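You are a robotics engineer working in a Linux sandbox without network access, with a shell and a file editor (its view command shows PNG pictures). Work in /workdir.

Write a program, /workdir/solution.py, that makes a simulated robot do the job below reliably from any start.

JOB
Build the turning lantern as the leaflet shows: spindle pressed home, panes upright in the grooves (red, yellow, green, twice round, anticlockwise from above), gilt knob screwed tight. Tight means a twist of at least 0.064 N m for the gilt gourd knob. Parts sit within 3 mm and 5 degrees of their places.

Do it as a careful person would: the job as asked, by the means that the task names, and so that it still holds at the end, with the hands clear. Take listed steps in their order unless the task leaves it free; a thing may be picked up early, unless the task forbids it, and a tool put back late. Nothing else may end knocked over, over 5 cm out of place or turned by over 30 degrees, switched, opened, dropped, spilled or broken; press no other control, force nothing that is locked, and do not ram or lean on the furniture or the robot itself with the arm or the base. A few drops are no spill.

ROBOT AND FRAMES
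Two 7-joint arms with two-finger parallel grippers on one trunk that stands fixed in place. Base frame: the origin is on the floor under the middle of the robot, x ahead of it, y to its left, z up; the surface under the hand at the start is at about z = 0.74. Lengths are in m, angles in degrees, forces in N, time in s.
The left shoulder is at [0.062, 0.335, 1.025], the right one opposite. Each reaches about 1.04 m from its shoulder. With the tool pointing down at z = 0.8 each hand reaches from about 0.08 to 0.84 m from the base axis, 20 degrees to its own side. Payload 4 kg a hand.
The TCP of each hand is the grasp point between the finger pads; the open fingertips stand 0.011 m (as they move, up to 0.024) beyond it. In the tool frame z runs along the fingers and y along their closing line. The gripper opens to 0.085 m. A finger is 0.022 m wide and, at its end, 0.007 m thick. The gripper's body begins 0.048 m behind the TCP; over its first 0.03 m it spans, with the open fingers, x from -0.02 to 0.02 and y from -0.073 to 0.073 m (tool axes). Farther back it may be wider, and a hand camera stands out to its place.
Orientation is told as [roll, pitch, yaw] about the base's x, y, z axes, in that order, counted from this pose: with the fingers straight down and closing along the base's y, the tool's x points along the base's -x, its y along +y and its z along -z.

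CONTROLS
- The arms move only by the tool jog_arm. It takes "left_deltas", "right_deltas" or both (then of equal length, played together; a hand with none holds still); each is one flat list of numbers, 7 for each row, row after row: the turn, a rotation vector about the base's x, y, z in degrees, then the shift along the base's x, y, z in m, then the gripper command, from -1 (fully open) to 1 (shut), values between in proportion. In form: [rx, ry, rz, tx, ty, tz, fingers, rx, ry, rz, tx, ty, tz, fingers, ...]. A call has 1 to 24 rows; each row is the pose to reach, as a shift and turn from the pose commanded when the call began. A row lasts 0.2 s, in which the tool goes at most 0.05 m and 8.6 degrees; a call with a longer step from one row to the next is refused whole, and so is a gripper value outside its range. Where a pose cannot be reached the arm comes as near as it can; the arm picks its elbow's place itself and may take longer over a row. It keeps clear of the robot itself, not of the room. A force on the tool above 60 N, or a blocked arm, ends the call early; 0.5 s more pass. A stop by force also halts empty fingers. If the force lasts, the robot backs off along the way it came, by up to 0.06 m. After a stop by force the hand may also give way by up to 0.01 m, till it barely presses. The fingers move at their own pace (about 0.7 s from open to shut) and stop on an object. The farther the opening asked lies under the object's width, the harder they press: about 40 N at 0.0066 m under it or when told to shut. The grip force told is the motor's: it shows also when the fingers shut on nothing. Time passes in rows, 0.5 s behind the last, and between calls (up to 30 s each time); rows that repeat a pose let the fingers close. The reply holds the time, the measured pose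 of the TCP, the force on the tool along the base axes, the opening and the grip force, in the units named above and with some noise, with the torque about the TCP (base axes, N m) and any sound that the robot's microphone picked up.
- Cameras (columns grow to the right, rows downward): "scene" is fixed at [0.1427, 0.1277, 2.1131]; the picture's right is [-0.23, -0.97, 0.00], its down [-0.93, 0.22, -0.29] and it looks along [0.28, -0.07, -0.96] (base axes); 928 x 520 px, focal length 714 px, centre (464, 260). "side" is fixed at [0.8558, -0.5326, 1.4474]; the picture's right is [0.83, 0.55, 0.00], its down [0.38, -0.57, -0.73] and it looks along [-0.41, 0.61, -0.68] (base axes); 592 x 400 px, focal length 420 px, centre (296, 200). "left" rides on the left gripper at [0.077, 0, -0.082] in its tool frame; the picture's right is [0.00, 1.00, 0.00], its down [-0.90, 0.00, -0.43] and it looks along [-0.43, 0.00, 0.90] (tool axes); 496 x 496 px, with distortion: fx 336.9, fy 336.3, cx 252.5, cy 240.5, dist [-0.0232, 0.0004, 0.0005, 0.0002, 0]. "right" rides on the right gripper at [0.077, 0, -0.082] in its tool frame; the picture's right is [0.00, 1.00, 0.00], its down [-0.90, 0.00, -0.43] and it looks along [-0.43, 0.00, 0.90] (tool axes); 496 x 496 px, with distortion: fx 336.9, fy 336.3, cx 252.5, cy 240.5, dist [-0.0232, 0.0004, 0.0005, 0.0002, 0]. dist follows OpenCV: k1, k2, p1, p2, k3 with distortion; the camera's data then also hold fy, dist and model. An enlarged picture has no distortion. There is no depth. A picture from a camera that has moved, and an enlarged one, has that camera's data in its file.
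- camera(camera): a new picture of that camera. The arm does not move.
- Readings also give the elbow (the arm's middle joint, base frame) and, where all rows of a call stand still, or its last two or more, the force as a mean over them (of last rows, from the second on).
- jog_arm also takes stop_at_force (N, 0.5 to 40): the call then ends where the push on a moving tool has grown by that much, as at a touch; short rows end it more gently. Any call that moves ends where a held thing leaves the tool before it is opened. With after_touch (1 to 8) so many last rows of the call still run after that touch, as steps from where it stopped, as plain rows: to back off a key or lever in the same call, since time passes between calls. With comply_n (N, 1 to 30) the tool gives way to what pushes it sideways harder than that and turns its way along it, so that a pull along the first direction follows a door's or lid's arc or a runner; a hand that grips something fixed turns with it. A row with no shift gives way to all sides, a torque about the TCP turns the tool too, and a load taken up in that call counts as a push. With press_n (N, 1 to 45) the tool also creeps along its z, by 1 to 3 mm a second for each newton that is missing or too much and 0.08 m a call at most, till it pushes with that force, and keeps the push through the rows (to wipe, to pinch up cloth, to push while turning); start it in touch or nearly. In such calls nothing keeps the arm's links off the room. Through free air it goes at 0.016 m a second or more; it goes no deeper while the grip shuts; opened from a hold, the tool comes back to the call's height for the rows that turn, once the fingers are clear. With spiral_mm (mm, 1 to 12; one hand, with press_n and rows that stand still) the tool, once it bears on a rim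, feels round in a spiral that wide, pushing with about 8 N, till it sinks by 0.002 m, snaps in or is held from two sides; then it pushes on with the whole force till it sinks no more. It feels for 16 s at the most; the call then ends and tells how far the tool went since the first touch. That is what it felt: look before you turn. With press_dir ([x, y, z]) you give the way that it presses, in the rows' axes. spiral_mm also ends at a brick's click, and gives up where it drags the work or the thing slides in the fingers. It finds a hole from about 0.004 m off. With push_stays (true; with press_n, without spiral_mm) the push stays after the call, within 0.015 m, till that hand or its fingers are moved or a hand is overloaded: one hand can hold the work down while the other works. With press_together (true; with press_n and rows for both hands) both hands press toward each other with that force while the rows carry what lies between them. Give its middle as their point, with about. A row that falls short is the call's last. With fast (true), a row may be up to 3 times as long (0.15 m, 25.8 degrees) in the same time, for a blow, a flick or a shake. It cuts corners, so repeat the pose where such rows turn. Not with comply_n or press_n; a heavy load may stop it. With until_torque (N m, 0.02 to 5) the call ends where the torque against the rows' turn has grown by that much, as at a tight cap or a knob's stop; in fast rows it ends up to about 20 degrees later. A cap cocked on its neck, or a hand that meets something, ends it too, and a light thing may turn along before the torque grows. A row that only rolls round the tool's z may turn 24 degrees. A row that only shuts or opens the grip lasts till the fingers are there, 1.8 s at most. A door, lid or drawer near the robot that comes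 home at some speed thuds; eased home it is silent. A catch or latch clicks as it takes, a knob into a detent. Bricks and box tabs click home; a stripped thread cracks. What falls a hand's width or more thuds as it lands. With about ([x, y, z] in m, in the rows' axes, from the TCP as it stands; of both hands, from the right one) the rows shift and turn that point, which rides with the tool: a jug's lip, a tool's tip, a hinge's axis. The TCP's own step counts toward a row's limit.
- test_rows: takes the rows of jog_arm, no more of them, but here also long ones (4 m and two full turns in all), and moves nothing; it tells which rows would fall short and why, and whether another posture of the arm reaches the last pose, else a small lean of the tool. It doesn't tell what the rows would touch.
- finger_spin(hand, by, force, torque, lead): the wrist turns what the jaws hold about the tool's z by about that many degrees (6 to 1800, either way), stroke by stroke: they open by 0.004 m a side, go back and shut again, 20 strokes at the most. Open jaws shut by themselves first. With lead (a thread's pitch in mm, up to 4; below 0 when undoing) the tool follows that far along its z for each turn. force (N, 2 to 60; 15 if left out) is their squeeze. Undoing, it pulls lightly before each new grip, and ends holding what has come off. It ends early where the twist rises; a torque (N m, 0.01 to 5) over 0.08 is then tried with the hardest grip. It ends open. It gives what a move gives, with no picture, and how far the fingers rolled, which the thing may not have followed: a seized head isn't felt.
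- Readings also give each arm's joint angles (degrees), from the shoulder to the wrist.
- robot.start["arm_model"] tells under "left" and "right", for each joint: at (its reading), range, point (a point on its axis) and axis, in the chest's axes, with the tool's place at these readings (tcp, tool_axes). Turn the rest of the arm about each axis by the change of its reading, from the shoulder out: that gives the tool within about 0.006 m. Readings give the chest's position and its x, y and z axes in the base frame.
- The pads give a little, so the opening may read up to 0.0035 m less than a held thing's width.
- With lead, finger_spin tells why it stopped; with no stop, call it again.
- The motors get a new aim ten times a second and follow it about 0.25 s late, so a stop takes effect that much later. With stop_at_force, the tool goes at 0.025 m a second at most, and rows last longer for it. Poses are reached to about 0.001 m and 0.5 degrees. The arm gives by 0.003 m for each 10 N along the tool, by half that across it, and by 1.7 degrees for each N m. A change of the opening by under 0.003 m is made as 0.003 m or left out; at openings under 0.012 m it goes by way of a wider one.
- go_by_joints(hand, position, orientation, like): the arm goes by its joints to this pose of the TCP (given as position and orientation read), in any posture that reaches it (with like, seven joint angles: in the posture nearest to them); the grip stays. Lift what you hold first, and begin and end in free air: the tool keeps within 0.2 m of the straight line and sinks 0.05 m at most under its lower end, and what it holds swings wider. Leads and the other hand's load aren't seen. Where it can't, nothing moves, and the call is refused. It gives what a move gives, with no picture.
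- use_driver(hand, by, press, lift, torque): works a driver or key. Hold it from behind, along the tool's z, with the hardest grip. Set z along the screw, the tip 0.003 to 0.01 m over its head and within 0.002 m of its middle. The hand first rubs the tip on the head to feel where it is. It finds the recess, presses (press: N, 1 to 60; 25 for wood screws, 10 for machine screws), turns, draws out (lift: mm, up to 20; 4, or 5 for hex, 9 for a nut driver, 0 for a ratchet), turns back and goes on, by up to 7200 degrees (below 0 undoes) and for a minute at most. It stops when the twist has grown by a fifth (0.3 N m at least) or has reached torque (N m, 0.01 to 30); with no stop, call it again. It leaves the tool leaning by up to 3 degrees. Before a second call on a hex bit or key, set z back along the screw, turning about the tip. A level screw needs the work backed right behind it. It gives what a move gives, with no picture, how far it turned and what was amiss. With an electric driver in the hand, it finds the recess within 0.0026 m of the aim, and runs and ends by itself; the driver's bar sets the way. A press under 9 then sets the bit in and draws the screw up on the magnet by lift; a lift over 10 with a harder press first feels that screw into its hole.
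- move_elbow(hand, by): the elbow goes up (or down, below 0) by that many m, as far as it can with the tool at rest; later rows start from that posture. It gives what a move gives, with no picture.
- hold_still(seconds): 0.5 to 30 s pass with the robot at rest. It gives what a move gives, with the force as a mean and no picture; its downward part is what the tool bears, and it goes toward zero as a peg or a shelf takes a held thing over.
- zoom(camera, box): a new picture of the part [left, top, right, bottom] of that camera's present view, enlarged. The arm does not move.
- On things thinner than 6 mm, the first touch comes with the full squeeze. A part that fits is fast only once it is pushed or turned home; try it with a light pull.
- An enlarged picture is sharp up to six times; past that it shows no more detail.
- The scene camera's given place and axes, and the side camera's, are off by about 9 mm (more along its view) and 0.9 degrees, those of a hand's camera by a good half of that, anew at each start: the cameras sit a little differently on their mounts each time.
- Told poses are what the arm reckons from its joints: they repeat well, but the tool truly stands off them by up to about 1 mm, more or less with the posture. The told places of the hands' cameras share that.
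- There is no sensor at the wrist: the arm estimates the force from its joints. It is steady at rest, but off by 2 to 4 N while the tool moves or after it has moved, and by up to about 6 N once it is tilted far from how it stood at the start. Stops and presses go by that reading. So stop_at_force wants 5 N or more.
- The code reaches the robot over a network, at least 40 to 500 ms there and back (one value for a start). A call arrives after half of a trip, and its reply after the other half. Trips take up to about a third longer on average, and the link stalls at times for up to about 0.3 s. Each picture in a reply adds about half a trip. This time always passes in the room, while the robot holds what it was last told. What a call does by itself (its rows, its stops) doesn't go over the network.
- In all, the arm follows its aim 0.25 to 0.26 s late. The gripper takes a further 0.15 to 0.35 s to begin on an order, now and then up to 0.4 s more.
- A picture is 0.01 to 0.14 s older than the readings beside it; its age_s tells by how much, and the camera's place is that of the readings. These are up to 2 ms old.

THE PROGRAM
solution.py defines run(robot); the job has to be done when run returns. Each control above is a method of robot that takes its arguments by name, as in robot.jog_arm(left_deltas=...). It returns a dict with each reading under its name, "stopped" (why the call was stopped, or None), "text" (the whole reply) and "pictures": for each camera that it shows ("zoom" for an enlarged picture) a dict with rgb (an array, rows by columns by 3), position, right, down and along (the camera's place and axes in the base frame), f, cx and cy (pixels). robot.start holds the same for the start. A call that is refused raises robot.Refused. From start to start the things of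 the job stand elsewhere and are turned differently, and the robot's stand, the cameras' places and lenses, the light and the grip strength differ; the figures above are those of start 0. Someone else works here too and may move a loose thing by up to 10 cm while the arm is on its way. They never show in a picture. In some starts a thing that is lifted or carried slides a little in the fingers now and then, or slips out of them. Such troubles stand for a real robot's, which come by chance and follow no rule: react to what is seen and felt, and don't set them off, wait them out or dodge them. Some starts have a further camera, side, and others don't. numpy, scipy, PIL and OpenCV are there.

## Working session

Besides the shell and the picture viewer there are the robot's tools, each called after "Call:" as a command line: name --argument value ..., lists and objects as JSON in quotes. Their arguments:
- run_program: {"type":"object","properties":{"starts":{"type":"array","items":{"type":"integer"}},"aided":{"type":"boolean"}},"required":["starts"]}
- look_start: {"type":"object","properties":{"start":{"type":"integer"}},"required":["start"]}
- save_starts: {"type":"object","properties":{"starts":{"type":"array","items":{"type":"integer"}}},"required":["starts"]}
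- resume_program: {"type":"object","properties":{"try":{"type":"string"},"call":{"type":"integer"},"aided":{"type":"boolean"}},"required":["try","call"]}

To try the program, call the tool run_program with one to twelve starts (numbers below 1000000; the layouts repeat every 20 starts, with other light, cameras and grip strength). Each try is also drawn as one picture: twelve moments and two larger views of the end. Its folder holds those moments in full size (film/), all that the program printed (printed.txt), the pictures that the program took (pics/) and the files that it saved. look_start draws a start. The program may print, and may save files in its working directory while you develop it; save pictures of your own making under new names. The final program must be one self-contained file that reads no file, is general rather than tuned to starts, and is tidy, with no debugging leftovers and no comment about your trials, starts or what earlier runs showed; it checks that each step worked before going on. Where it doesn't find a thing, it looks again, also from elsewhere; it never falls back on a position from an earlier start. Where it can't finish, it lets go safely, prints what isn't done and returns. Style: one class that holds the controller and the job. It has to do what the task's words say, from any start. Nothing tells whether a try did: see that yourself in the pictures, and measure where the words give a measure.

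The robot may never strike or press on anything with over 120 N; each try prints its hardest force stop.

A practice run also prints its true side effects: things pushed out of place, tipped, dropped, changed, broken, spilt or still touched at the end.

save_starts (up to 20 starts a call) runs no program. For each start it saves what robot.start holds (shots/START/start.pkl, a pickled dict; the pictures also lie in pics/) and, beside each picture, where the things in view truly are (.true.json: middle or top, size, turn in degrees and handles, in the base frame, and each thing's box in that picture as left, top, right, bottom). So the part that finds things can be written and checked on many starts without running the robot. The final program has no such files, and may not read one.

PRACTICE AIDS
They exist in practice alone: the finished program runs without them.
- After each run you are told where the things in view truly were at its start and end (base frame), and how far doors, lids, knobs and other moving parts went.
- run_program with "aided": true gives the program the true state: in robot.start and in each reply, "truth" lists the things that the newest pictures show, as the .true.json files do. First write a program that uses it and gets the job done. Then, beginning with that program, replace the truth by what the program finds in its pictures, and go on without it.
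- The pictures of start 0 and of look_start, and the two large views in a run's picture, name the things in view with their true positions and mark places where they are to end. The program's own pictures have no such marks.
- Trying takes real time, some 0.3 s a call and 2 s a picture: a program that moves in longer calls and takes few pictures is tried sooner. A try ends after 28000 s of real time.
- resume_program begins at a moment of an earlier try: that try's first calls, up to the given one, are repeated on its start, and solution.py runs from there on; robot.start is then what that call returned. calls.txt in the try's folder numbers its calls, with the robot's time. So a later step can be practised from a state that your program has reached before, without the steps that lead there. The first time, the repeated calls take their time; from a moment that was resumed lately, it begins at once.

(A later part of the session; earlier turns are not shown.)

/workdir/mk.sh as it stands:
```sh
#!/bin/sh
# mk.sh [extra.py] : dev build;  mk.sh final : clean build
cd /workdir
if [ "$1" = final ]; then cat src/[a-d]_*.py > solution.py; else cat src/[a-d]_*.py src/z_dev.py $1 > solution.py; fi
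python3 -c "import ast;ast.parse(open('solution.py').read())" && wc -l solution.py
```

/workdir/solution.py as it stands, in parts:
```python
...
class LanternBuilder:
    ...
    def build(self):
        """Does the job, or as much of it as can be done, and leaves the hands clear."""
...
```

Call:
run_program --starts '[76,77,78,79,80,81,82,83,84,85,86,87]'

```text
start 76: the program ran to its end; ended at 1000 s after 434 calls; force stops 0; side effects: none; picture: runs/042_start76/film.png
truly, at the start (base frame, m): lantern base middle [0.63, -0.03, 0.758], turned -90.0 degrees; battery tea light middle [0.472, 0.044, 0.757], turned 53.0 degrees; battery tea light middle [0.618, 0.118, 0.757], turned 153.0 degrees; battery tea light middle [0.519, -0.304, 0.757], turned 143.0 degrees; paper carp wheel middle [0.46, -0.108, 0.768], turned 134.0 degrees; grooved lantern post middle [0.689, 0.317, 0.818], turned -87.0 degrees; grooved lantern post middle [0.692, 0.262, 0.818], turned -87.0 degrees; grooved lantern post middle [0.695, 0.207, 0.818], turned -87.0 degrees; grooved lantern post middle [0.749, 0.319, 0.818], turned -87.0 degrees; grooved lantern post middle [0.752, 0.264, 0.818], turned -87.0 degrees; grooved lantern post middle [0.755, 0.209, 0.818], turned -87.0 degrees; red lantern pane middle [0.622, -0.286, 0.798], turned -68.0 degrees; yellow lantern pane middle [0.659, -0.375, 0.798], turned -68.0 degrees; green lantern pane middle [0.673, -0.265, 0.798], turned -68.0 degrees; red lantern pane middle [0.71, -0.354, 0.798], turned -68.0 degrees; yellow lantern pane middle [0.724, -0.244, 0.798], turned -68.0 degrees
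truly, at the end (base frame, m): lantern base middle [0.552, -0.021, 0.758], turned -98.0 degrees; battery tea light middle [0.582, -0.025, 0.772], turned -2.0 degrees; battery tea light middle [0.534, -0.044, 0.772], turned 115.0 degrees; battery tea light middle [0.541, 0.007, 0.772], turned 146.0 degrees; paper carp wheel middle [0.551, -0.02, 0.829], turned -128.0 degrees; grooved lantern post middle [0.541, -0.093, 0.829], turned -98.0 degrees; grooved lantern post middle [0.494, 0.024, 0.829], turned 142.0 degrees; grooved lantern post middle [0.484, -0.048, 0.828], turned -158.0 degrees; grooved lantern post middle [0.619, 0.007, 0.829], turned 22.0 degrees; grooved lantern post middle [0.561, 0.052, 0.828], turned 82.0 degrees; grooved lantern post middle [0.609, -0.065, 0.828], turned -38.0 degrees; red lantern pane middle [0.511, -0.072, 0.83], turned -38.0 degrees; yellow lantern pane middle [0.527, 0.04, 0.83], turned 22.0 degrees; green lantern pane middle [0.487, -0.012, 0.83], turned -98.0 degrees; red lantern pane middle [0.592, 0.031, 0.83], turned -38.0 degrees; yellow lantern pane middle [0.576, -0.081, 0.83], turned 22.0 degrees

start 77: the program ran to its end; ended at 1004 s after 417 calls; force stops 0; side effects: none; picture: runs/042_start77/film.png
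truly, at the start (base frame, m): lantern base middle [0.53, -0.079, 0.758], turned -66.0 degrees; battery tea light middle [0.431, 0.108, 0.757], turned 102.0 degrees; battery tea light middle [0.334, -0.065, 0.757], turned -52.0 degrees; battery tea light middle [0.321, 0.104, 0.757], turned -75.0 degrees; paper carp wheel middle [0.311, -0.17, 0.768], turned -69.0 degrees; grooved lantern post middle [0.551, 0.304, 0.818], turned -115.0 degrees; grooved lantern post middle [0.527, 0.254, 0.818], turned -115.0 degrees; grooved lantern post middle [0.504, 0.204, 0.818], turned -115.0 degrees; grooved lantern post middle [0.605, 0.278, 0.818], turned -115.0 degrees; grooved lantern post middle [0.581, 0.228, 0.818], turned -115.0 degrees; grooved lantern post middle [0.558, 0.179, 0.818], turned -115.0 degrees; red lantern pane middle [0.416, -0.275, 0.798], turned -88.0 degrees; yellow lantern pane middle [0.419, -0.371, 0.798], turned -88.0 degrees; green lantern pane middle [0.47, -0.273, 0.798], turned -88.0 degrees; red lantern pane middle [0.474, -0.369, 0.798], turned -88.0 degrees; yellow lantern pane middle [0.525, -0.271, 0.798], turned -88.0 degrees
truly, at the end (base frame, m): lantern base middle [0.517, -0.066, 0.758], turned -66.0 degrees; battery tea light middle [0.545, -0.054, 0.772], turned 110.0 degrees; battery tea light middle [0.494, -0.049, 0.772], turned -45.0 degrees; battery tea light middle [0.514, -0.095, 0.772], turned -17.0 degrees; paper carp wheel middle [0.517, -0.065, 0.829], turned -78.0 degrees; grooved lantern post middle [0.488, 0.001, 0.828], turned 114.0 degrees; grooved lantern post middle [0.445, -0.058, 0.828], turned 174.0 degrees; grooved lantern post middle [0.474, -0.125, 0.828], turned -126.0 degrees; grooved lantern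 post middle [0.56, -0.007, 0.828], turned 54.0 degrees; grooved lantern post middle [0.59, -0.074, 0.828], turned -6.0 degrees; grooved lantern post middle [0.547, -0.133, 0.828], turned -66.0 degrees; red lantern pane middle [0.525, -0.001, 0.83], turned -7.0 degrees; yellow lantern pane middle [0.465, -0.027, 0.83], turned 53.0 degrees; green lantern pane middle [0.577, -0.04, 0.83], turned -66.0 degrees; red lantern pane middle [0.51, -0.13, 0.83], turned 173.0 degrees; yellow lantern pane middle [0.569, -0.105, 0.83], turned 53.0 degrees

start 78: the program ran to its end; ended at 714 s after 323 calls; force stops 0; side effects: none; picture: runs/042_start78/film.png
truly, at the start (base frame, m): lantern base middle [0.508, -0.088, 0.758], turned 151.0 degrees; battery tea light middle [0.292, -0.096, 0.757], turned 95.0 degrees; battery tea light middle [0.303, 0.003, 0.757], turned 66.0 degrees; battery tea light middle [0.373, 0.081, 0.757], turned -18.0 degrees; paper carp wheel middle [0.37, -0.311, 0.768], turned 88.0 degrees; grooved lantern post middle [0.533, 0.309, 0.818], turned -95.0 degrees; grooved lantern post middle [0.528, 0.255, 0.818], turned -95.0 degrees; grooved lantern post middle [0.523, 0.2, 0.818], turned -95.0 degrees; grooved lantern post middle [0.593, 0.304, 0.818], turned -95.0 degrees; grooved lantern post middle [0.588, 0.249, 0.818], turned -95.0 degrees; grooved lantern post middle [0.583, 0.194, 0.818], turned -95.0 degrees; red lantern pane middle [0.491, -0.282, 0.798], turned -93.0 degrees; yellow lantern pane middle [0.486, -0.377, 0.798], turned -93.0 degrees; green lantern pane middle [0.546, -0.285, 0.798], turned -93.0 degrees; red lantern pane middle [0.541, -0.381, 0.798], turned -93.0 degrees; yellow lantern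 pane middle [0.601, -0.288, 0.798], turned -93.0 degrees
truly, at the end (base frame, m): lantern base middle [0.501, -0.081, 0.758], turned 151.0 degrees; battery tea light middle [0.486, -0.055, 0.772], turned 66.0 degrees; battery tea light middle [0.531, -0.08, 0.772], turned 37.0 degrees; battery tea light middle [0.487, -0.106, 0.772], turned -2.0 degrees; paper carp wheel middle [0.5, -0.081, 0.829], turned 89.0 degrees; grooved lantern post middle [0.502, -0.154, 0.828], turned -89.0 degrees; grooved lantern post middle [0.437, -0.046, 0.828], turned 151.0 degrees; grooved lantern post middle [0.438, -0.118, 0.828], turned -149.0 degrees; grooved lantern post middle [0.563, -0.043, 0.828], turned 31.0 degrees; grooved lantern post middle [0.564, -0.116, 0.828], turned -29.0 degrees; grooved lantern post middle [0.499, -0.008, 0.828], turned 92.0 degrees; red lantern pane middle [0.468, -0.137, 0.83], turned -29.0 degrees; yellow lantern pane middle [0.467, -0.026, 0.83], turned 31.0 degrees; green lantern pane middle [0.566, -0.08, 0.83], turned -88.0 degrees; red lantern pane middle [0.534, -0.137, 0.83], turned 31.0 degrees; yellow lantern pane middle [0.604, -0.287, 0.798], turned -93.0 degrees
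Stopped, as no seat is left for the pane. Not done: pane, roof, knob, screwing the knob tight.

start 79: the program ran to its end; ended at 1047 s after 404 calls; force stops 0; side effects: none; picture: runs/042_start79/film.png
truly, at the start (base frame, m): lantern base middle [0.599, 0.039, 0.758], turned -90.0 degrees; battery tea light middle [0.42, 0.056, 0.757], turned -62.0 degrees; battery tea light middle [0.642, -0.109, 0.757], turned -107.0 degrees; battery tea light middle [0.553, -0.121, 0.757], turned -116.0 degrees; paper carp wheel middle [0.44, -0.132, 0.768], turned 69.0 degrees; grooved lantern post middle [0.612, 0.354, 0.818], turned -84.0 degrees; grooved lantern post middle [0.618, 0.3, 0.818], turned -84.0 degrees; grooved lantern post middle [0.624, 0.245, 0.818], turned -84.0 degrees; grooved lantern post middle [0.672, 0.361, 0.818], turned -84.0 degrees; grooved lantern post middle [0.678, 0.306, 0.818], turned -84.0 degrees; grooved lantern post middle [0.684, 0.251, 0.818], turned -84.0 degrees; red lantern pane middle [0.596, -0.231, 0.798], turned -96.0 degrees; yellow lantern pane middle [0.586, -0.326, 0.798], turned -96.0 degrees; green lantern pane middle [0.651, -0.236, 0.798], turned -96.0 degrees; red lantern pane middle [0.64, -0.332, 0.798], turned -96.0 degrees; yellow lantern pane middle [0.705, -0.242, 0.798], turned -96.0 degrees
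truly, at the end (base frame, m): lantern base middle [0.542, 0.003, 0.758], turned -90.0 degrees; battery tea light middle [0.527, -0.022, 0.772], turned -43.0 degrees; battery tea light middle [0.572, 0.004, 0.772], turned -57.0 degrees; battery tea light middle [0.526, 0.029, 0.772], turned -86.0 degrees; paper carp wheel middle [0.542, 0.004, 0.829], turned 40.0 degrees; grooved lantern post middle [0.479, 0.04, 0.828], turned 149.0 degrees; grooved lantern post middle [0.541, -0.07, 0.828], turned -91.0 degrees; grooved lantern post middle [0.478, -0.033, 0.828], turned -150.0 degrees; grooved lantern post middle [0.542, 0.076, 0.828], turned 90.0 degrees; grooved lantern post middle [0.605, 0.04, 0.828], turned 30.0 degrees; grooved lantern post middle [0.605, -0.033, 0.828], turned -30.0 degrees; red lantern pane middle [0.509, -0.053, 0.83], turned -30.0 degrees; yellow lantern pane middle [0.509, 0.06, 0.83], turned 29.0 degrees; green lantern pane middle [0.477, 0.004, 0.83], turned -91.0 degrees; red lantern pane middle [0.574, 0.06, 0.83], turned -31.0 degrees; yellow lantern pane middle [0.574, -0.053, 0.83], turned 30.0 degrees

start 80: the program ran to its end; ended at 1181 s after 466 calls; force stops 0; side effects: none; picture: runs/042_start80/film.png
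truly, at the start (base frame, m): lantern base middle [0.482, 0.007, 0.758], turned -93.0 degrees; battery tea light middle [0.292, -0.008, 0.757], turned -157.0 degrees; battery tea light middle [0.408, 0.17, 0.757], turned 96.0 degrees; battery tea light middle [0.311, 0.118, 0.757], turned 123.0 degrees; paper carp wheel middle [0.397, -0.214, 0.768], turned 144.0 degrees; grooved lantern post middle [0.584, 0.356, 0.818], turned -90.0 degrees; grooved lantern post middle [0.583, 0.301, 0.818], turned -90.0 degrees; grooved lantern post middle [0.583, 0.246, 0.818], turned -90.0 degrees; grooved lantern post middle [0.644, 0.356, 0.818], turned -90.0 degrees; grooved lantern post middle [0.643, 0.301, 0.818], turned -90.0 degrees; grooved lantern post middle [0.643, 0.246, 0.818], turned -90.0 degrees; red lantern pane middle [0.52, -0.246, 0.798], turned -68.0 degrees; yellow lantern pane middle [0.556, -0.335, 0.798], turned -68.0 degrees; green lantern pane middle [0.571, -0.225, 0.798], turned -68.0 degrees; red lantern pane middle [0.607, -0.314, 0.798], turned -68.0 degrees; yellow lantern pane middle [0.622, -0.205, 0.798], turned -68.0 degrees
truly, at the end (base frame, m): lantern base middle [0.482, 0.008, 0.758], turned -94.0 degrees; battery tea light middle [0.47, 0.034, 0.772], turned 162.0 degrees; battery tea light middle [0.466, -0.017, 0.772], turned 93.0 degrees; battery tea light middle [0.513, 0.005, 0.772], turned 43.0 degrees; paper carp wheel middle [0.482, 0.008, 0.829], turned 125.0 degrees; grooved lantern post middle [0.542, -0.034, 0.828], turned -35.0 degrees; grooved lantern post middle [0.416, -0.024, 0.828], turned -155.0 degrees; grooved lantern post middle [0.476, -0.065, 0.828], turned -95.0 degrees; grooved lantern post middle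 [0.488, 0.08, 0.828], turned 85.0 degrees; grooved lantern post middle [0.548, 0.039, 0.828], turned 25.0 degrees; grooved lantern post middle [0.422, 0.049, 0.828], turned 145.0 degrees; red lantern pane middle [0.547, 0.002, 0.83], turned -95.0 degrees; yellow lantern pane middle [0.52, 0.061, 0.83], turned -35.0 degrees; green lantern pane middle [0.454, 0.066, 0.83], turned 25.0 degrees; red lantern pane middle [0.417, 0.013, 0.83], turned 85.0 degrees; yellow lantern pane middle [0.445, -0.046, 0.83], turned -35.0 degrees

start 81: the program ran to its end; ended at 1145 s after 417 calls; force stops 0; side effects: none; picture: runs/042_start81/film.png
truly, at the start (base frame, m): lantern base middle [0.651, -0.043, 0.758], turned 6.0 degrees; battery tea light middle [0.395, -0.01, 0.757], turned 126.0 degrees; battery tea light middle [0.504, -0.007, 0.757], turned 2.0 degrees; battery tea light middle [0.443, -0.207, 0.757], turned -21.0 degrees; paper carp wheel middle [0.445, -0.348, 0.768], turned 38.0 degrees; grooved lantern post middle [0.652, 0.283, 0.818], turned -80.0 degrees; grooved lantern post middle [0.662, 0.229, 0.818], turned -80.0 degrees; grooved lantern post middle [0.671, 0.175, 0.818], turned -80.0 degrees; grooved lantern post middle [0.711, 0.294, 0.818], turned -80.0 degrees; grooved lantern post middle [0.721, 0.24, 0.818], turned -80.0 degrees; grooved lantern post middle [0.73, 0.186, 0.818], turned -80.0 degrees; red lantern pane middle [0.661, -0.244, 0.798], turned -97.0 degrees; yellow lantern pane middle [0.649, -0.339, 0.798], turned -97.0 degrees; green lantern pane middle [0.715, -0.25, 0.798], turned -97.0 degrees; red lantern pane middle [0.704, -0.346, 0.798], turned -97.0 degrees; yellow lantern pane middle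 [0.77, -0.257, 0.798], turned -97.0 degrees
truly, at the end (base frame, m): lantern base middle [0.551, -0.023, 0.758], turned 6.0 degrees; battery tea light middle [0.579, -0.035, 0.772], turned 60.0 degrees; battery tea light middle [0.547, 0.006, 0.772], turned -70.0 degrees; battery tea light middle [0.527, -0.04, 0.772], turned 78.0 degrees; paper carp wheel middle [0.551, -0.022, 0.829], turned 103.0 degrees; grooved lantern post middle [0.508, 0.037, 0.828], turned 125.0 degrees; grooved lantern post middle [0.478, -0.03, 0.828], turned -175.0 degrees; grooved lantern post middle [0.521, -0.089, 0.828], turned -114.0 degrees; grooved lantern post middle [0.581, 0.044, 0.828], turned 66.0 degrees; grooved lantern post middle [0.623, -0.015, 0.828], turned 6.0 degrees; grooved lantern post middle [0.593, -0.082, 0.828], turned -55.0 degrees; red lantern pane middle [0.491, 0.004, 0.83], turned 65.0 degrees; yellow lantern pane middle [0.498, -0.06, 0.83], turned -55.0 degrees; green lantern pane middle [0.557, -0.087, 0.83], turned -175.0 degrees; red lantern pane middle [0.61, -0.049, 0.83], turned 65.0 degrees; yellow lantern pane middle [0.604, 0.015, 0.83], turned -54.0 degrees

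start 82: the program ran to its end; ended at 1030 s after 425 calls; force stops 0; side effects: none; picture: runs/042_start82/film.png
truly, at the start (base frame, m): lantern base middle [0.617, 0.037, 0.758], turned 4.0 degrees; battery tea light middle [0.444, 0.085, 0.757], turned -4.0 degrees; battery tea light middle [0.386, -0.238, 0.757], turned 31.0 degrees; battery tea light middle [0.454, -0.001, 0.757], turned 6.0 degrees; paper carp wheel middle [0.563, -0.127, 0.768], turned 17.0 degrees; grooved lantern post middle [0.594, 0.29, 0.818], turned -87.0 degrees; grooved lantern post middle [0.596, 0.235, 0.818], turned -87.0 degrees; grooved lantern post middle [0.599, 0.18, 0.818], turned -87.0 degrees; grooved lantern post middle [0.653, 0.293, 0.818], turned -87.0 degrees; grooved lantern post middle [0.656, 0.238, 0.818], turned -87.0 degrees; grooved lantern post middle [0.659, 0.183, 0.818], turned -87.0 degrees; red lantern pane middle [0.543, -0.249, 0.798], turned -95.0 degrees; yellow lantern pane middle [0.535, -0.345, 0.798], turned -95.0 degrees; green lantern pane middle [0.598, -0.254, 0.798], turned -95.0 degrees; red lantern pane middle [0.589, -0.349, 0.798], turned -95.0 degrees; yellow lantern pane middle [0.652, -0.258, 0.798], turned -95.0 degrees
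truly, at the end (base frame, m): lantern base middle [0.554, -0.017, 0.758], turned -2.0 degrees; battery tea light middle [0.555, 0.013, 0.772], turned -148.0 degrees; battery tea light middle [0.528, -0.031, 0.772], turned 117.0 degrees; battery tea light middle [0.579, -0.032, 0.772], turned 48.0 degrees; paper carp wheel middle [0.554, -0.017, 0.829], turned 106.0 degrees; grooved lantern post middle [0.52, 0.048, 0.828], turned 118.0 degrees; grooved lantern post middle [0.481, -0.014, 0.828], turned 178.0 degrees; grooved lantern post middle [0.515, -0.079, 0.829], turned -122.0 degrees; grooved lantern post middle [0.593, 0.045, 0.829], turned 58.0 degrees; grooved lantern post middle [0.627, -0.02, 0.828], turned -2.0 degrees; grooved lantern post middle [0.588, -0.081, 0.828], turned -62.0 degrees; red lantern pane middle [0.499, 0.018, 0.83], turned 58.0 degrees; yellow lantern pane middle [0.496, -0.047, 0.83], turned -62.0 degrees; green lantern pane middle [0.551, -0.082, 0.83], turned 178.0 degrees; red lantern pane middle [0.61, -0.051, 0.83], turned 58.0 degrees; yellow lantern pane middle [0.612, 0.014, 0.83], turned -62.0 degrees

start 83: the program ran to its end; ended at 965 s after 414 calls; force stops 0; side effects: none; picture: runs/042_start83/film.png
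truly, at the start (base frame, m): lantern base middle [0.62, -0.031, 0.758], turned -108.0 degrees; battery tea light middle [0.676, 0.161, 0.757], turned 159.0 degrees; battery tea light middle [0.461, 0.055, 0.757], turned -71.0 degrees; battery tea light middle [0.403, -0.296, 0.757], turned 113.0 degrees; paper carp wheel middle [0.4, -0.079, 0.768], turned 59.0 degrees; grooved lantern post middle [0.624, 0.37, 0.818], turned -102.0 degrees; grooved lantern post middle [0.612, 0.316, 0.818], turned -102.0 degrees; grooved lantern post middle [0.601, 0.263, 0.818], turned -102.0 degrees; grooved lantern post middle [0.682, 0.357, 0.818], turned -102.0 degrees; grooved lantern post middle [0.671, 0.304, 0.818], turned -102.0 degrees; grooved lantern post middle [0.659, 0.25, 0.818], turned -102.0 degrees; red lantern pane middle [0.552, -0.235, 0.798], turned -93.0 degrees; yellow lantern pane middle [0.548, -0.331, 0.798], turned -93.0 degrees; green lantern pane middle [0.607, -0.237, 0.798], turned -93.0 degrees; red lantern pane middle [0.603, -0.333, 0.798], turned -93.0 degrees; yellow lantern pane middle [0.662, -0.24, 0.798], turned -93.0 degrees
truly, at the end (base frame, m): lantern base middle [0.551, -0.022, 0.758], turned -109.0 degrees; battery tea light middle [0.528, -0.041, 0.772], turned 142.0 degrees; battery tea light middle [0.579, -0.031, 0.772], turned -58.0 degrees; battery tea light middle [0.545, 0.007, 0.772], turned 108.0 degrees; paper carp wheel middle [0.55, -0.021, 0.829], turned 55.0 degrees; grooved lantern post middle [0.503, 0.034, 0.829], turned 131.0 degrees; grooved lantern post middle [0.527, -0.091, 0.829], turned -109.0 degrees; grooved lantern post middle [0.479, -0.036, 0.828], turned -169.0 degrees; grooved lantern post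 middle [0.574, 0.047, 0.828], turned 71.0 degrees; grooved lantern post middle [0.622, -0.008, 0.828], turned 11.0 degrees; grooved lantern post middle [0.599, -0.077, 0.828], turned -49.0 degrees; red lantern pane middle [0.612, -0.043, 0.83], turned -109.0 degrees; yellow lantern pane middle [0.501, -0.065, 0.83], turned -49.0 degrees; green lantern pane middle [0.564, -0.086, 0.83], turned 11.0 degrees; red lantern pane middle [0.488, -0.001, 0.83], turned 71.0 degrees; yellow lantern pane middle [0.599, 0.021, 0.83], turned -48.0 degrees

start 84: the program ran to its end; ended at 671 s after 308 calls; force stops 0; side effects: none; picture: runs/042_start84/film.png
truly, at the start (base frame, m): lantern base middle [0.504, 0.05, 0.758], turned 124.0 degrees; battery tea light middle [0.273, -0.008, 0.757], turned -91.0 degrees; battery tea light middle [0.33, 0.108, 0.757], turned -104.0 degrees; battery tea light middle [0.328, 0.023, 0.757], turned 101.0 degrees; paper carp wheel middle [0.375, -0.148, 0.768], turned -90.0 degrees; grooved lantern post middle [0.562, 0.401, 0.818], turned -104.0 degrees; grooved lantern post middle [0.549, 0.347, 0.818], turned -104.0 degrees; grooved lantern post middle [0.536, 0.294, 0.818], turned -104.0 degrees; grooved lantern post middle [0.621, 0.386, 0.818], turned -104.0 degrees; grooved lantern post middle [0.607, 0.333, 0.818], turned -104.0 degrees; grooved lantern post middle [0.594, 0.279, 0.818], turned -104.0 degrees; red lantern pane middle [0.473, -0.192, 0.798], turned -76.0 degrees; yellow lantern pane middle [0.496, -0.285, 0.798], turned -76.0 degrees; green lantern pane middle [0.526, -0.179, 0.798], turned -76.0 degrees; red lantern pane middle [0.55, -0.272, 0.798], turned -76.0 degrees; yellow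 lantern pane middle [0.58, -0.166, 0.798], turned -76.0 degrees
truly, at the end (base frame, m): lantern base middle [0.504, 0.05, 0.758], turned 124.0 degrees; battery tea light middle [0.531, 0.037, 0.772], turned -102.0 degrees; battery tea light middle [0.502, 0.081, 0.772], turned -55.0 degrees; battery tea light middle [0.48, 0.034, 0.772], turned 106.0 degrees; paper carp wheel middle [0.504, 0.05, 0.829], turned -101.0 degrees; grooved lantern post middle [0.545, -0.01, 0.828], turned -56.0 degrees; grooved lantern post middle [0.431, 0.045, 0.828], turned -176.0 degrees; grooved lantern post middle [0.472, -0.016, 0.828], turned -116.0 degrees; grooved lantern post middle [0.62, 0.386, 0.818], turned -104.0 degrees; grooved lantern post middle [0.607, 0.333, 0.818], turned -104.0 degrees; grooved lantern post middle [0.488, 0.323, 0.763], turned 166.0 degrees; red lantern pane middle [0.473, -0.192, 0.798], turned -76.0 degrees; yellow lantern pane middle [0.496, -0.285, 0.798], turned -76.0 degrees; green lantern pane middle [0.526, -0.179, 0.798], turned -76.0 degrees; red lantern pane middle [0.55, -0.272, 0.798], turned -76.0 degrees; yellow lantern pane middle [0.58, -0.166, 0.798], turned -76.0 degrees
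Stopped, as the post is not seen in the fingers. Not done: post, pane, roof, knob, screwing the knob tight.

start 85: the program ran to its end; ended at 1025 s after 414 calls; force stops 0; side effects: none; picture: runs/042_start85/film.png
truly, at the start (base frame, m): lantern base middle [0.654, -0.034, 0.758], turned 24.0 degrees; battery tea light middle [0.47, 0.04, 0.757], turned -124.0 degrees; battery tea light middle [0.44, -0.269, 0.757], turned 108.0 degrees; battery tea light middle [0.559, -0.347, 0.757], turned -15.0 degrees; paper carp wheel middle [0.432, -0.173, 0.768], turned 38.0 degrees; grooved lantern post middle [0.647, 0.311, 0.818], turned -74.0 degrees; grooved lantern post middle [0.662, 0.258, 0.818], turned -74.0 degrees; grooved lantern post middle [0.678, 0.205, 0.818], turned -74.0 degrees; grooved lantern post middle [0.705, 0.327, 0.818], turned -74.0 degrees; grooved lantern post middle [0.72, 0.274, 0.818], turned -74.0 degrees; grooved lantern post middle [0.735, 0.222, 0.818], turned -74.0 degrees; red lantern pane middle [0.624, -0.274, 0.798], turned -78.0 degrees; yellow lantern pane middle [0.644, -0.368, 0.798], turned -78.0 degrees; green lantern pane middle [0.678, -0.263, 0.798], turned -78.0 degrees; red lantern pane middle [0.698, -0.357, 0.798], turned -78.0 degrees; yellow lantern pane middle [0.732, -0.252, 0.798], turned -78.0 degrees
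truly, at the end (base frame, m): lantern base middle [0.55, -0.024, 0.758], turned 23.0 degrees; battery tea light middle [0.538, 0.003, 0.772], turned 122.0 degrees; battery tea light middle [0.532, -0.048, 0.772], turned -136.0 degrees; battery tea light middle [0.58, -0.028, 0.772], turned 113.0 degrees; paper carp wheel middle [0.55, -0.024, 0.829], turned 16.0 degrees; grooved lantern post middle [0.541, -0.096, 0.828], turned -97.0 degrees; grooved lantern post middle [0.491, 0.02, 0.828], turned 143.0 degrees; grooved lantern post middle [0.483, -0.053, 0.828], turned -157.0 degrees; grooved lantern post middle [0.559, 0.049, 0.828], turned 83.0 degrees; grooved lantern post middle [0.617, 0.005, 0.828], turned 23.0 degrees; grooved lantern post middle [0.608, -0.068, 0.829], turned -37.0 degrees; red lantern pane middle [0.614, -0.032, 0.83], turned -97.0 degrees; yellow lantern pane middle [0.511, -0.076, 0.83], turned -38.0 degrees; green lantern pane middle [0.575, -0.084, 0.83], turned 22.0 degrees; red lantern pane middle [0.485, -0.016, 0.83], turned -98.0 degrees; yellow lantern pane middle [0.589, 0.028, 0.83], turned -37.0 degrees

start 86: the program ran to its end; ended at 1217 s after 501 calls; force stops 0; side effects: none; picture: runs/042_start86/film.png
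truly, at the start (base frame, m): lantern base middle [0.521, 0.063, 0.758], turned -178.0 degrees; battery tea light middle [0.327, 0.113, 0.757], turned -88.0 degrees; battery tea light middle [0.473, -0.094, 0.757], turned -135.0 degrees; battery tea light middle [0.252, 0.115, 0.757], turned 41.0 degrees; paper carp wheel middle [0.313, -0.001, 0.768], turned -178.0 degrees; grooved lantern post middle [0.523, 0.333, 0.818], turned -80.0 degrees; grooved lantern post middle [0.532, 0.279, 0.818], turned -80.0 degrees; grooved lantern post middle [0.541, 0.224, 0.818], turned -80.0 degrees; grooved lantern post middle [0.582, 0.343, 0.818], turned -80.0 degrees; grooved lantern post middle [0.591, 0.289, 0.818], turned -80.0 degrees; grooved lantern post middle [0.601, 0.234, 0.818], turned -80.0 degrees; red lantern pane middle [0.345, -0.203, 0.798], turned -110.0 degrees; yellow lantern pane middle [0.312, -0.293, 0.798], turned -110.0 degrees; green lantern pane middle [0.397, -0.222, 0.798], turned -110.0 degrees; red lantern pane middle [0.363, -0.312, 0.798], turned -110.0 degrees; yellow lantern pane middle [0.448, -0.241, 0.798], turned -110.0 degrees
truly, at the end (base frame, m): lantern base middle [0.508, 0.042, 0.758], turned -178.0 degrees; battery tea light middle [0.532, 0.057, 0.772], turned -54.0 degrees; battery tea light middle [0.481, 0.055, 0.772], turned -117.0 degrees; battery tea light middle [0.508, 0.012, 0.772], turned 102.0 degrees; paper carp wheel middle [0.508, 0.042, 0.829], turned 125.0 degrees; grooved lantern post middle [0.547, -0.02, 0.828], turned -57.0 degrees; grooved lantern post middle [0.469, 0.104, 0.829], turned 122.0 degrees; grooved lantern post middle [0.474, -0.023, 0.828], turned -118.0 degrees; grooved lantern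 post middle [0.542, 0.106, 0.828], turned 63.0 degrees; grooved lantern post middle [0.581, 0.045, 0.829], turned 2.0 degrees; grooved lantern post middle [0.435, 0.039, 0.829], turned -178.0 degrees; red lantern pane middle [0.51, -0.023, 0.83], turned 2.0 degrees; yellow lantern pane middle [0.45, 0.072, 0.83], turned 62.0 degrees; green lantern pane middle [0.452, 0.007, 0.83], turned -58.0 degrees; red lantern pane middle [0.505, 0.107, 0.83], turned -178.0 degrees; yellow lantern pane middle [0.566, 0.011, 0.83], turned 62.0 degrees

start 87: the program ran to its end; ended at 1078 s after 452 calls; force stops 0; side effects: none; picture: runs/042_start87/film.png
truly, at the start (base frame, m): lantern base middle [0.466, -0.018, 0.758], turned -86.0 degrees; battery tea light middle [0.33, -0.08, 0.757], turned -45.0 degrees; battery tea light middle [0.587, -0.169, 0.757], turned -70.0 degrees; battery tea light middle [0.267, -0.048, 0.757], turned -4.0 degrees; paper carp wheel middle [0.297, -0.253, 0.768], turned 60.0 degrees; grooved lantern post middle [0.496, 0.3, 0.818], turned -78.0 degrees; grooved lantern post middle [0.508, 0.246, 0.818], turned -78.0 degrees; grooved lantern post middle [0.52, 0.193, 0.818], turned -78.0 degrees; grooved lantern post middle [0.555, 0.313, 0.818], turned -78.0 degrees; grooved lantern post middle [0.567, 0.259, 0.818], turned -78.0 degrees; grooved lantern post middle [0.578, 0.205, 0.818], turned -78.0 degrees; red lantern pane middle [0.416, -0.276, 0.798], turned -96.0 degrees; yellow lantern pane middle [0.406, -0.372, 0.798], turned -96.0 degrees; green lantern pane middle [0.471, -0.282, 0.798], turned -96.0 degrees; red lantern pane middle [0.461, -0.378, 0.798], turned -96.0 degrees; yellow lantern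 pane middle [0.525, -0.288, 0.798], turned -96.0 degrees
truly, at the end (base frame, m): lantern base middle [0.467, -0.016, 0.758], turned -90.0 degrees; battery tea light middle [0.497, -0.016, 0.772], turned 30.0 degrees; battery tea light middle [0.451, 0.009, 0.772], turned -69.0 degrees; battery tea light middle [0.452, -0.042, 0.772], turned 42.0 degrees; paper carp wheel middle [0.466, -0.016, 0.829], turned 75.0 degrees; grooved lantern post middle [0.53, -0.053, 0.828], turned -30.0 degrees; grooved lantern post middle [0.403, -0.053, 0.828], turned -150.0 degrees; grooved lantern post middle [0.466, -0.089, 0.828], turned -90.0 degrees; grooved lantern post middle [0.53, 0.02, 0.828], turned 30.0 degrees; grooved lantern post middle [0.467, 0.057, 0.828], turned 90.0 degrees; grooved lantern post middle [0.403, 0.02, 0.828], turned 150.0 degrees; red lantern pane middle [0.499, 0.04, 0.83], turned -30.0 degrees; yellow lantern pane middle [0.434, 0.04, 0.83], turned 29.0 degrees; green lantern pane middle [0.532, -0.016, 0.83], turned -91.0 degrees; red lantern pane middle [0.434, -0.073, 0.83], turned -30.0 degrees; yellow lantern pane middle [0.499, -0.073, 0.83], turned 30.0 degrees
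```

```bash
cd /workdir; cp solution.py final_042.py; cat > x_lim2.py <<'E'
def DEV_MAIN(b):
    b.limit=335; b.build()
E
./mk.sh x_lim2.py; cat src/b_colour.py
```

```text
2163 solution.py


# ---------------------------------------------------------------- finding things by colour

def ramp(values, low, high):
    return np.clip((values - low) / (high - low), 0, 1).astype(np.float32)


def ground(centre, half, step, height=0.0):
    """A level grid of points round a place, rows along x and columns along y."""
    x, y = (np.arange(c - h, c + h, step) for c, h in zip(centre, np.broadcast_to(half, 2)))
    return np.stack(np.meshgrid(x, y, [TABLE + height], indexing="ij"), -1)[:, :, 0]


def sampled(view, picture, points):
    pixels = np.clip(project(view, points), -9, 2000).astype(np.float32)
    return cv2.remap(picture, pixels[..., 0], pixels[..., 1], cv2.INTER_LINEAR)


def filled(view, corners):
    """The pixels that a convex piece covers."""
    pixels = np.clip(project(view, corners), -5000, 5000).round().astype(np.int32)
    return cv2.fillConvexPoly(np.zeros(view.rgb.shape[:2], np.uint8), cv2.convexHull(pixels), 1)


def closed(mask, size):
    return cv2.morphologyEx(mask.astype(np.uint8), cv2.MORPH_CLOSE, np.ones((size, size)))


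def chroma(view):
    """log(R / B), log(R / G) and log(G) of each pixel."""
    red, green, blue = cv2.split(np.log(cv2.GaussianBlur(view.rgb.astype(np.float32), (0, 0), 0.7) + 8))
    return np.dstack([red - blue, red - green, green])


def table_tint(view, known=None):
    """The colour of the table in a view: the bluest that is common, or the nearest to a known one."""
    if known is None:
        values = sampled(view, chroma(view), ground((0.55, 0), (0.2, 0.55), 0.005)).reshape(-1, 3)
    else:
        values = chroma(view)[::4, ::4].reshape(-1, 3)
    values = values[(values[:, 2] > 4.4) & (np.abs(values[:, 0] - values[:, 1]) < 0.25) & (values[:, 1] > -0.45)]
    if len(values) > 300:
        bluest = np.percentile(values[:, 0], 5) if known is None else known[0]
        values = values[np.abs(values[:, 0] - bluest) < 0.13]
    return np.median(values, axis=0) if len(values) > 300 else known


def colour_map(view, name):
    """How well each pixel fits a colour's name, from 0 to 1; "seen" leaves out the fingers."""
    if "seen" not in view.cache:
        warmth, redness, light = cv2.split(chroma(view) - view.tint.astype(np.float32))
        yellowness = warmth - redness
        seen = np.ones(light.shape, np.uint8)
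        for shape, frame in view.covers:
            for corners in shape.corners:
                if apply(inv(view.frame) @ frame, corners)[:, 2].min() > 0.005:
                    seen &= 1 - filled(view, apply(frame, corners))
        green = ramp(-redness, 0.15, 0.4) * ramp(yellowness, 0.1, 0.3)
        table = ramp(warmth, 0.2, 0.1) * (1 - green) * ramp(light, -1.3, -0.9)
        lit = ramp(light, -2.2, -1.6)
        maps = {"seen": 1.0, "table": table, "solid": 1 - table, "green": green,
                "red": ramp(redness - 0.75 * yellowness, 0.12, 0.3),
                "warm": ramp(yellowness, 0.25, 0.45) * ramp(yellowness - 0.6 * redness, 0, 0.15) * (1 - green) * lit,
                "white": (1 - table) * ramp(light, -0.3, -0.05) * ramp(warmth, 0.8, 0.55)}
        maps["coloured"] = np.clip(maps["red"] + maps["warm"] + green, 0, 1)
        maps["painted"] = np.maximum(maps["coloured"], maps["white"])
        maps["vivid"] = np.maximum(maps["red"], ramp(0.45 * yellowness - redness, 0.04, 0.08))
        maps["not green"] = 1 - cv2.dilate(green, np.ones((7, 7), np.uint8))
        view.cache.update({key: (layer * seen).astype(np.float32) for key, layer in maps.items()})
    return view.cache[name]


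def disc(radius, sides=24, turn=0.0):
    return lathe([(radius, 0)], sides, turn=turn)


def hexagon(radius):
    return disc(radius, 6, 30)


def box(x, y, margin=0.0):
    return block((x[0] - margin, x[1] + margin), (y[0] - margin, y[1] + margin), (0,))


def patches(height, yaws, *regions):
    """A colour template at a height: (colour, outline, hole, the share of that colour that is enough)."""
    return Record(height=height * MM, yaws=yaws, regions=regions)


def rack_patches(x, y, *more):
    return patches(23, range(-50, 51, 4), ("coloured", box(x, y, -3), box(x, y, -16), 1),
                   ("warm", box(x, y), None, 0.45), ("table", box(x, y, 16), box(x, y, 4), 0.9), *more)


PEAR = np.vstack([box((-11, 6), (-16, 16)), box((17,) * 2, (-11, 11)), box((30,) * 2, (-2, 2))])
TEMPLATES = {
    "base": patches(15, range(0, 60, 4), ("solid", hexagon(99), None, 1), ("red", hexagon(99), None, 0.4),
                    ("solid", hexagon(99), hexagon(88), 1), ("table", hexagon(120), hexagon(107), 0.9)),
    "roof": patches(6, range(0, 60, 4), ("solid", hexagon(82), hexagon(70), 1),
                    ("red", hexagon(82), hexagon(70), 0.4), ("table", hexagon(62), hexagon(35), 0.6),
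                    ("table", hexagon(108), hexagon(94), 0.8)),
    "post rack": rack_patches((-50, 50), (-80, 125), *[("not green", box((-70, 70), (-80, 125)), None, 1)] * 2),
    "pane rack": rack_patches((-71, 71), (-95, 95)),
    "wheel": patches(38, [0], ("solid", disc(37), None, 1), ("warm", disc(37), disc(14), 0.55),
                     ("solid", disc(38), disc(28), 1), ("table", disc(58), disc(46), 0.85)),
    "tea light": patches(16, [0], ("white", disc(16), disc(6), 0.85), ("solid", disc(16), None, 1),
                         ("table", disc(32), disc(23), 0.9)),
    "knob": patches(13, [0], ("warm", disc(11), None, 0.8), ("table", disc(34), disc(25), 0.95)),
    "lying knob": patches(13, range(0, 360, 12), ("warm", box((-9, 4), (-11, 11)), None, 0.9),
                          ("warm", box((4, 22), (-5, 5)), None, 0.9),
                          ("table", box((-22, 36), (-22, 22)), PEAR, 0.95)),
    "leaflet": patches(0, range(-24, 25, 2), ("white", box((3, 20), (-200, 200)), None, 0.7),
                       ("solid", box((3, 20), (-205, 205)), None, 1),
                       ("table", box((-20, -3), (-200, 200)), None, 0.9),
                       ("table", box((0, 20), (-250, 250)), box((-9, 30), (-220, 220)), 0.9)),
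}

# The ways a part may rest: its template, its pose in the template's frame, and how far off that may be.
KNOB_LYING = pose((-9 * MM, 0, 14.5 * MM), (0, 90, 0))
RESTING = {
    "tea light": [("tea light", np.eye(4), (5, 5, 0, 0, 0, 0))],
    "wheel": [("wheel", np.eye(4), (9, 9, 0, 0, 0, 0))],
    "roof": [("roof", np.eye(4), (6, 6, 0, 0, 0, 4))],
    "knob": [("lying knob", KNOB_LYING, (5, 5, 0, 0, 0, 15)),
             ("lying knob", pose((-8 * MM, 0, 18.3 * MM), (0, 113.7, 0)), (5, 5, 0, 0, 0, 15)),
             ("knob", np.eye(4), (6, 6, 0, 0, 0, 0))],
}

# For the search after a fall: the colour that gives a part away, and the things that do not have it.
RACKS = ("post rack", "pane rack")
TELLTALES = {"tea light": ("white", ("base", "roof")), "pane": ("painted", ()), "roof": ("red", RACKS),
             **{kind: ("warm", ("base", "roof")) for kind in ("spindle", "wheel", "post", "knob")}}


def stencil(outline_mm, hole, yaw, step):
    """A kernel that averages over a turned outline, less its hole."""
    half = int(np.linalg.norm(outline_mm, axis=1).max() * MM / step) + 2
    kernel = np.zeros((2 * half + 1,) * 2, np.uint8)
    for corners, value in ((outline_mm, 1), (hole, 0)):
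        if corners is not None:
            cells = (apply(spin(yaw), corners)[:, 1::-1] * MM / step + half) * 16
            cv2.fillConvexPoly(kernel, cv2.convexHull(cells.round().astype(np.int32)), value, shift=4)
    return kernel.astype(np.float32) / max(kernel.sum(), 1)


def spot(view, kind, centre=(0.55, 0), half=(0.42, 0.68), step=0.003, count=4):
    """The places near a centre that look most like a thing, as (score, pose), the best first."""
    template = TEMPLATES[kind]
    points = ground(centre, half, step, template.height)
    layers = {name: sampled(view, colour_map(view, name), points)
              for name in {"seen"} | {region[0] for region in template.regions}}
    scores = np.ones((len(template.yaws),) + points.shape[:2], np.float32)
    for score, yaw in zip(scores, template.yaws):
        for name, outline_mm, hole, enough in template.regions:
            kernel = stencil(outline_mm, hole, yaw, step)
            share, seen = (cv2.filter2D(layers[key], -1, kernel, borderType=cv2.BORDER_CONSTANT)
                           for key in (name, "seen"))
            share = (share + 0.6 * enough * (1 - seen)) / enough
            score *= np.minimum(share, 0.95 + 0.05 * share * enough) * ramp(seen, 0.2, 0.5)
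    best, found = scores.max(0), []
    size = np.linalg.norm(template.regions[0][1], axis=1).max() * MM
    for _ in range(count):
        cell = np.unravel_index(cv2.GaussianBlur(best, (0, 0), 0.7).argmax(), best.shape)
        yaw = template.yaws[scores[:, cell[0], cell[1]].argmax()]
        found.append((float(best[cell]), pose((*points[cell][:2], TABLE), (0, 0, yaw))))
        best[np.linalg.norm(points - points[cell], axis=2) < size + 0.018] = 0
    return sorted(found, key=lambda item: -item[0])


def table_outline(view):
    """The lines that bound the table's top, as far as a view shows it."""
    points = ground((0.55, 0), (0.45, 0.7), 0.005)
    top = cv2.morphologyEx((sampled(view, colour_map(view, "table"), points) > 0.6).astype(np.uint8),
                           cv2.MORPH_OPEN, np.ones((7, 7), np.uint8))
    _, labels, sizes, _ = cv2.connectedComponentsWithStats(top)
    return ConvexHull(points[labels == 1 + sizes[1:, cv2.CC_STAT_AREA].argmax()][:, :2]).equations


def pane_colour(view, frame):
    """The colour of a pane, from the edges of its frame that a view shows."""
    rim = [(x, 0, 108) for x in range(-30, 31, 2)] + [(x, 0, z) for x in (-32, 32) for z in range(30, 107, 2)]
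    points = apply(frame, np.array(rim) * MM)
    points = points[~hidden(points, view.frame[:3, 3], SHAPES["pane"], frame)]
    votes = [sampled(view, colour_map(view, name), points[None]).mean() for name in ("red", "warm", "green")]
    return ("red", "yellow", "green")[int(np.argmax(votes))]


def band_contrast(views, frame, others):
    """How plainly the wavy band shows that is printed near the foot of a pane with this pose."""
    x, z = np.meshgrid(np.arange(-22, 23, 2), (12, 13.5, 15, 20, 22))
    sums = np.zeros(2)
    for view in views:
        eye = apply(inv(frame), view.frame[:3, 3])
        points = apply(frame, np.dstack([x, np.full(x.shape, 1.45 * np.sign(eye[1])), z]) * MM)
        seen = sampled(view, colour_map(view, "seen"), points).min(0) > 0.5
        for shape, place in others:
            seen &= ~hidden(points.reshape(-1, 3), view.frame[:3, 3], shape, place).reshape(x.shape).any(0)
        colours = sampled(view, chroma(view), points)
        contrast = np.linalg.norm(colours[:3] - colours[3:].mean(0), axis=2).max(0)
        if seen.sum() > 5:
            sums += unit(eye)[1] ** 2 * seen.mean() * np.array([np.median(contrast[seen]), 1])
    return sums[0] / sums[1] if sums[1] > 0.02 else 0.25


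def bead_redness(views, frame, others):
    """How red the views are where they show the bead of a post with this pose; below 0 if they are not."""
    points = apply(frame, lathe([(3.05, z) for z in range(26, 125, 4)], 8, (3.7, 0)) * MM)
    total = 0.0
    for view in views:
        seen = np.ones(len(points), bool)
        for shape, place in [(SHAPES["post"], frame), *others, *view.covers]:
            seen &= ~hidden(points, view.frame[:3, 3], shape, place)
        total += (seen * sampled(view, colour_map(view, "red") - 0.3 * colour_map(view, "seen"), points[None])).mean()
    return total


def depth_map(view, items):
    """For each pixel, how far ahead the nearest of some (model, pose) pairs lies."""
    depth = np.full(view.rgb.shape[:2], 9.0, np.float32)
    for shape, frame in items:
        for planes, corners in zip(shape.planes, shape.corners):
            ahead = apply(inv(view.frame) @ frame, corners)[:, 2]
            planes = planes @ inv(frame) @ view.frame
            planes = planes[planes[:, 3] > 0]
            if ahead.min() > 0.005 and len(planes):
                rows, columns = np.nonzero(filled(view, apply(frame, corners)))
                rays = np.column_stack([(np.column_stack([columns, rows]) - view.centre) / view.f, np.ones(len(rows))])
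                hits = (planes[:, 3] / np.maximum(-rays @ planes[:, :3].T, 1e-9)).max(1)
                depth[rows, columns] = np.minimum(depth[rows, columns], np.minimum(hits, ahead.max()))
    return depth


def evidence(view, kind, known, table):
    """Notes in a view where a part may show that the known things do not explain (1), and where it cannot (-1).

    It shows by its colour, and before a rack of that colour by its hue or its edges.
    """
    colour, unlike = TELLTALES[kind]
    found = cv2.morphologyEx(closed(colour_map(view, colour) > 0.5, 5), cv2.MORPH_OPEN, np.ones((3, 3)))
    rays = np.dstack([(np.indices(found.shape)[::-1].transpose(1, 2, 0) - view.centre) / view.f, np.ones(found.shape)])
    rays = rays @ view.frame[:3, :3].T
    ends = view.frame[:3, 3] + rays * (view.frame[2, 3] - TABLE) / np.maximum(-rays[..., 2:], 0.05)
    explained = (ends[..., :2] @ table[:, :2].T + table[:, 2]).max(2) > 0
    for thing in known:
        corners = apply(where(thing), np.vstack(BULKS[thing.kind].corners))
        if thing.kind not in unlike and apply(inv(view.frame), corners)[:, 2].max() > 0.02:
            mask = cv2.dilate(filled(view, corners), np.ones((7, 7))) > 0
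            if thing.kind in RACKS and kind in ("pane", "knob"):
                found[mask], mask[:] = (found & closed(colour_map(view, "vivid") > 0.5, 7))[mask], False
            elif thing.kind in RACKS:
                top = cv2.erode(filled(view, corners[corners[:, 2] > TABLE + 0.01]), np.ones((11, 11))) > 0
                found[top], mask[top] = closed(edge_map(view, 1).max(0) > 0.3, 11)[top], False
            explained |= mask
    view.depth = depth_map(view, [(SHAPES[thing.kind], where(thing)) for thing in known])
    view.evidence = (2.0 * found - 1 - found * explained).astype(np.float32) * colour_map(view, "seen")


def surface(shape, count=200):
    """Points spread over a model's faces, and normals as long as the share of its area that each stands for."""
    hulls = [ConvexHull(corners) for corners in shape.corners]
    a, b, c = np.vstack([hull.points[hull.simplices] for hull in hulls]).transpose(1, 0, 2)
    areas = np.cumsum(np.linalg.norm(np.cross(b - a, c - a), axis=1))
    face = np.searchsorted(areas, (np.arange(count) + 0.5) / count * areas[-1])
    u, v = (np.arange(count)[:, None] * ratio % 1 for ratio in (0.754878, 0.569840))
    points = a[face] + np.sqrt(u) * ((1 - v) * b[face] + v * c[face] - a[face])
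    return points, np.vstack([hull.equations[:, :3] for hull in hulls])[face] / count


def cover(views, shape, seeds):
    """The pose near some seed points in which a model covers the views' evidence best, and how well."""
    points, faces = surface(shape)
    middle, corners = points.mean(0), np.vstack(shape.corners)

    def score(frames, size):
        frames[:, 2, 3] += np.maximum(TABLE - placed(frames, corners - middle)[..., 2].min(1), 0)
        total = np.zeros(len(frames))
        for view in views:
            local = inv(view.frame) @ frames
            seen = placed(local, points - middle)
            facing = np.maximum(-(unit(seen) * (faces @ local[:, :3, :3].transpose(0, 2, 1))).sum(2), 0)
            pixels = (view.centre + view.f * seen[..., :2] / np.maximum(seen[..., 2:], 1e-3)).astype(np.float32)
            value, depth = (cv2.remap(layer, pixels, None, cv2.INTER_LINEAR) for layer in (view.evidence, view.depth))
            total += (facing * np.maximum(value, 0.8 * size - 1) * (seen[..., 2] < depth + 0.004)).sum(1)
        return total

    frame, share = evolve(scattered(np.resize(seeds, (4000, 3))), score, np.geomspace(1, 0.02, 16), 1200)
    return frame @ shift(*-middle), share
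```

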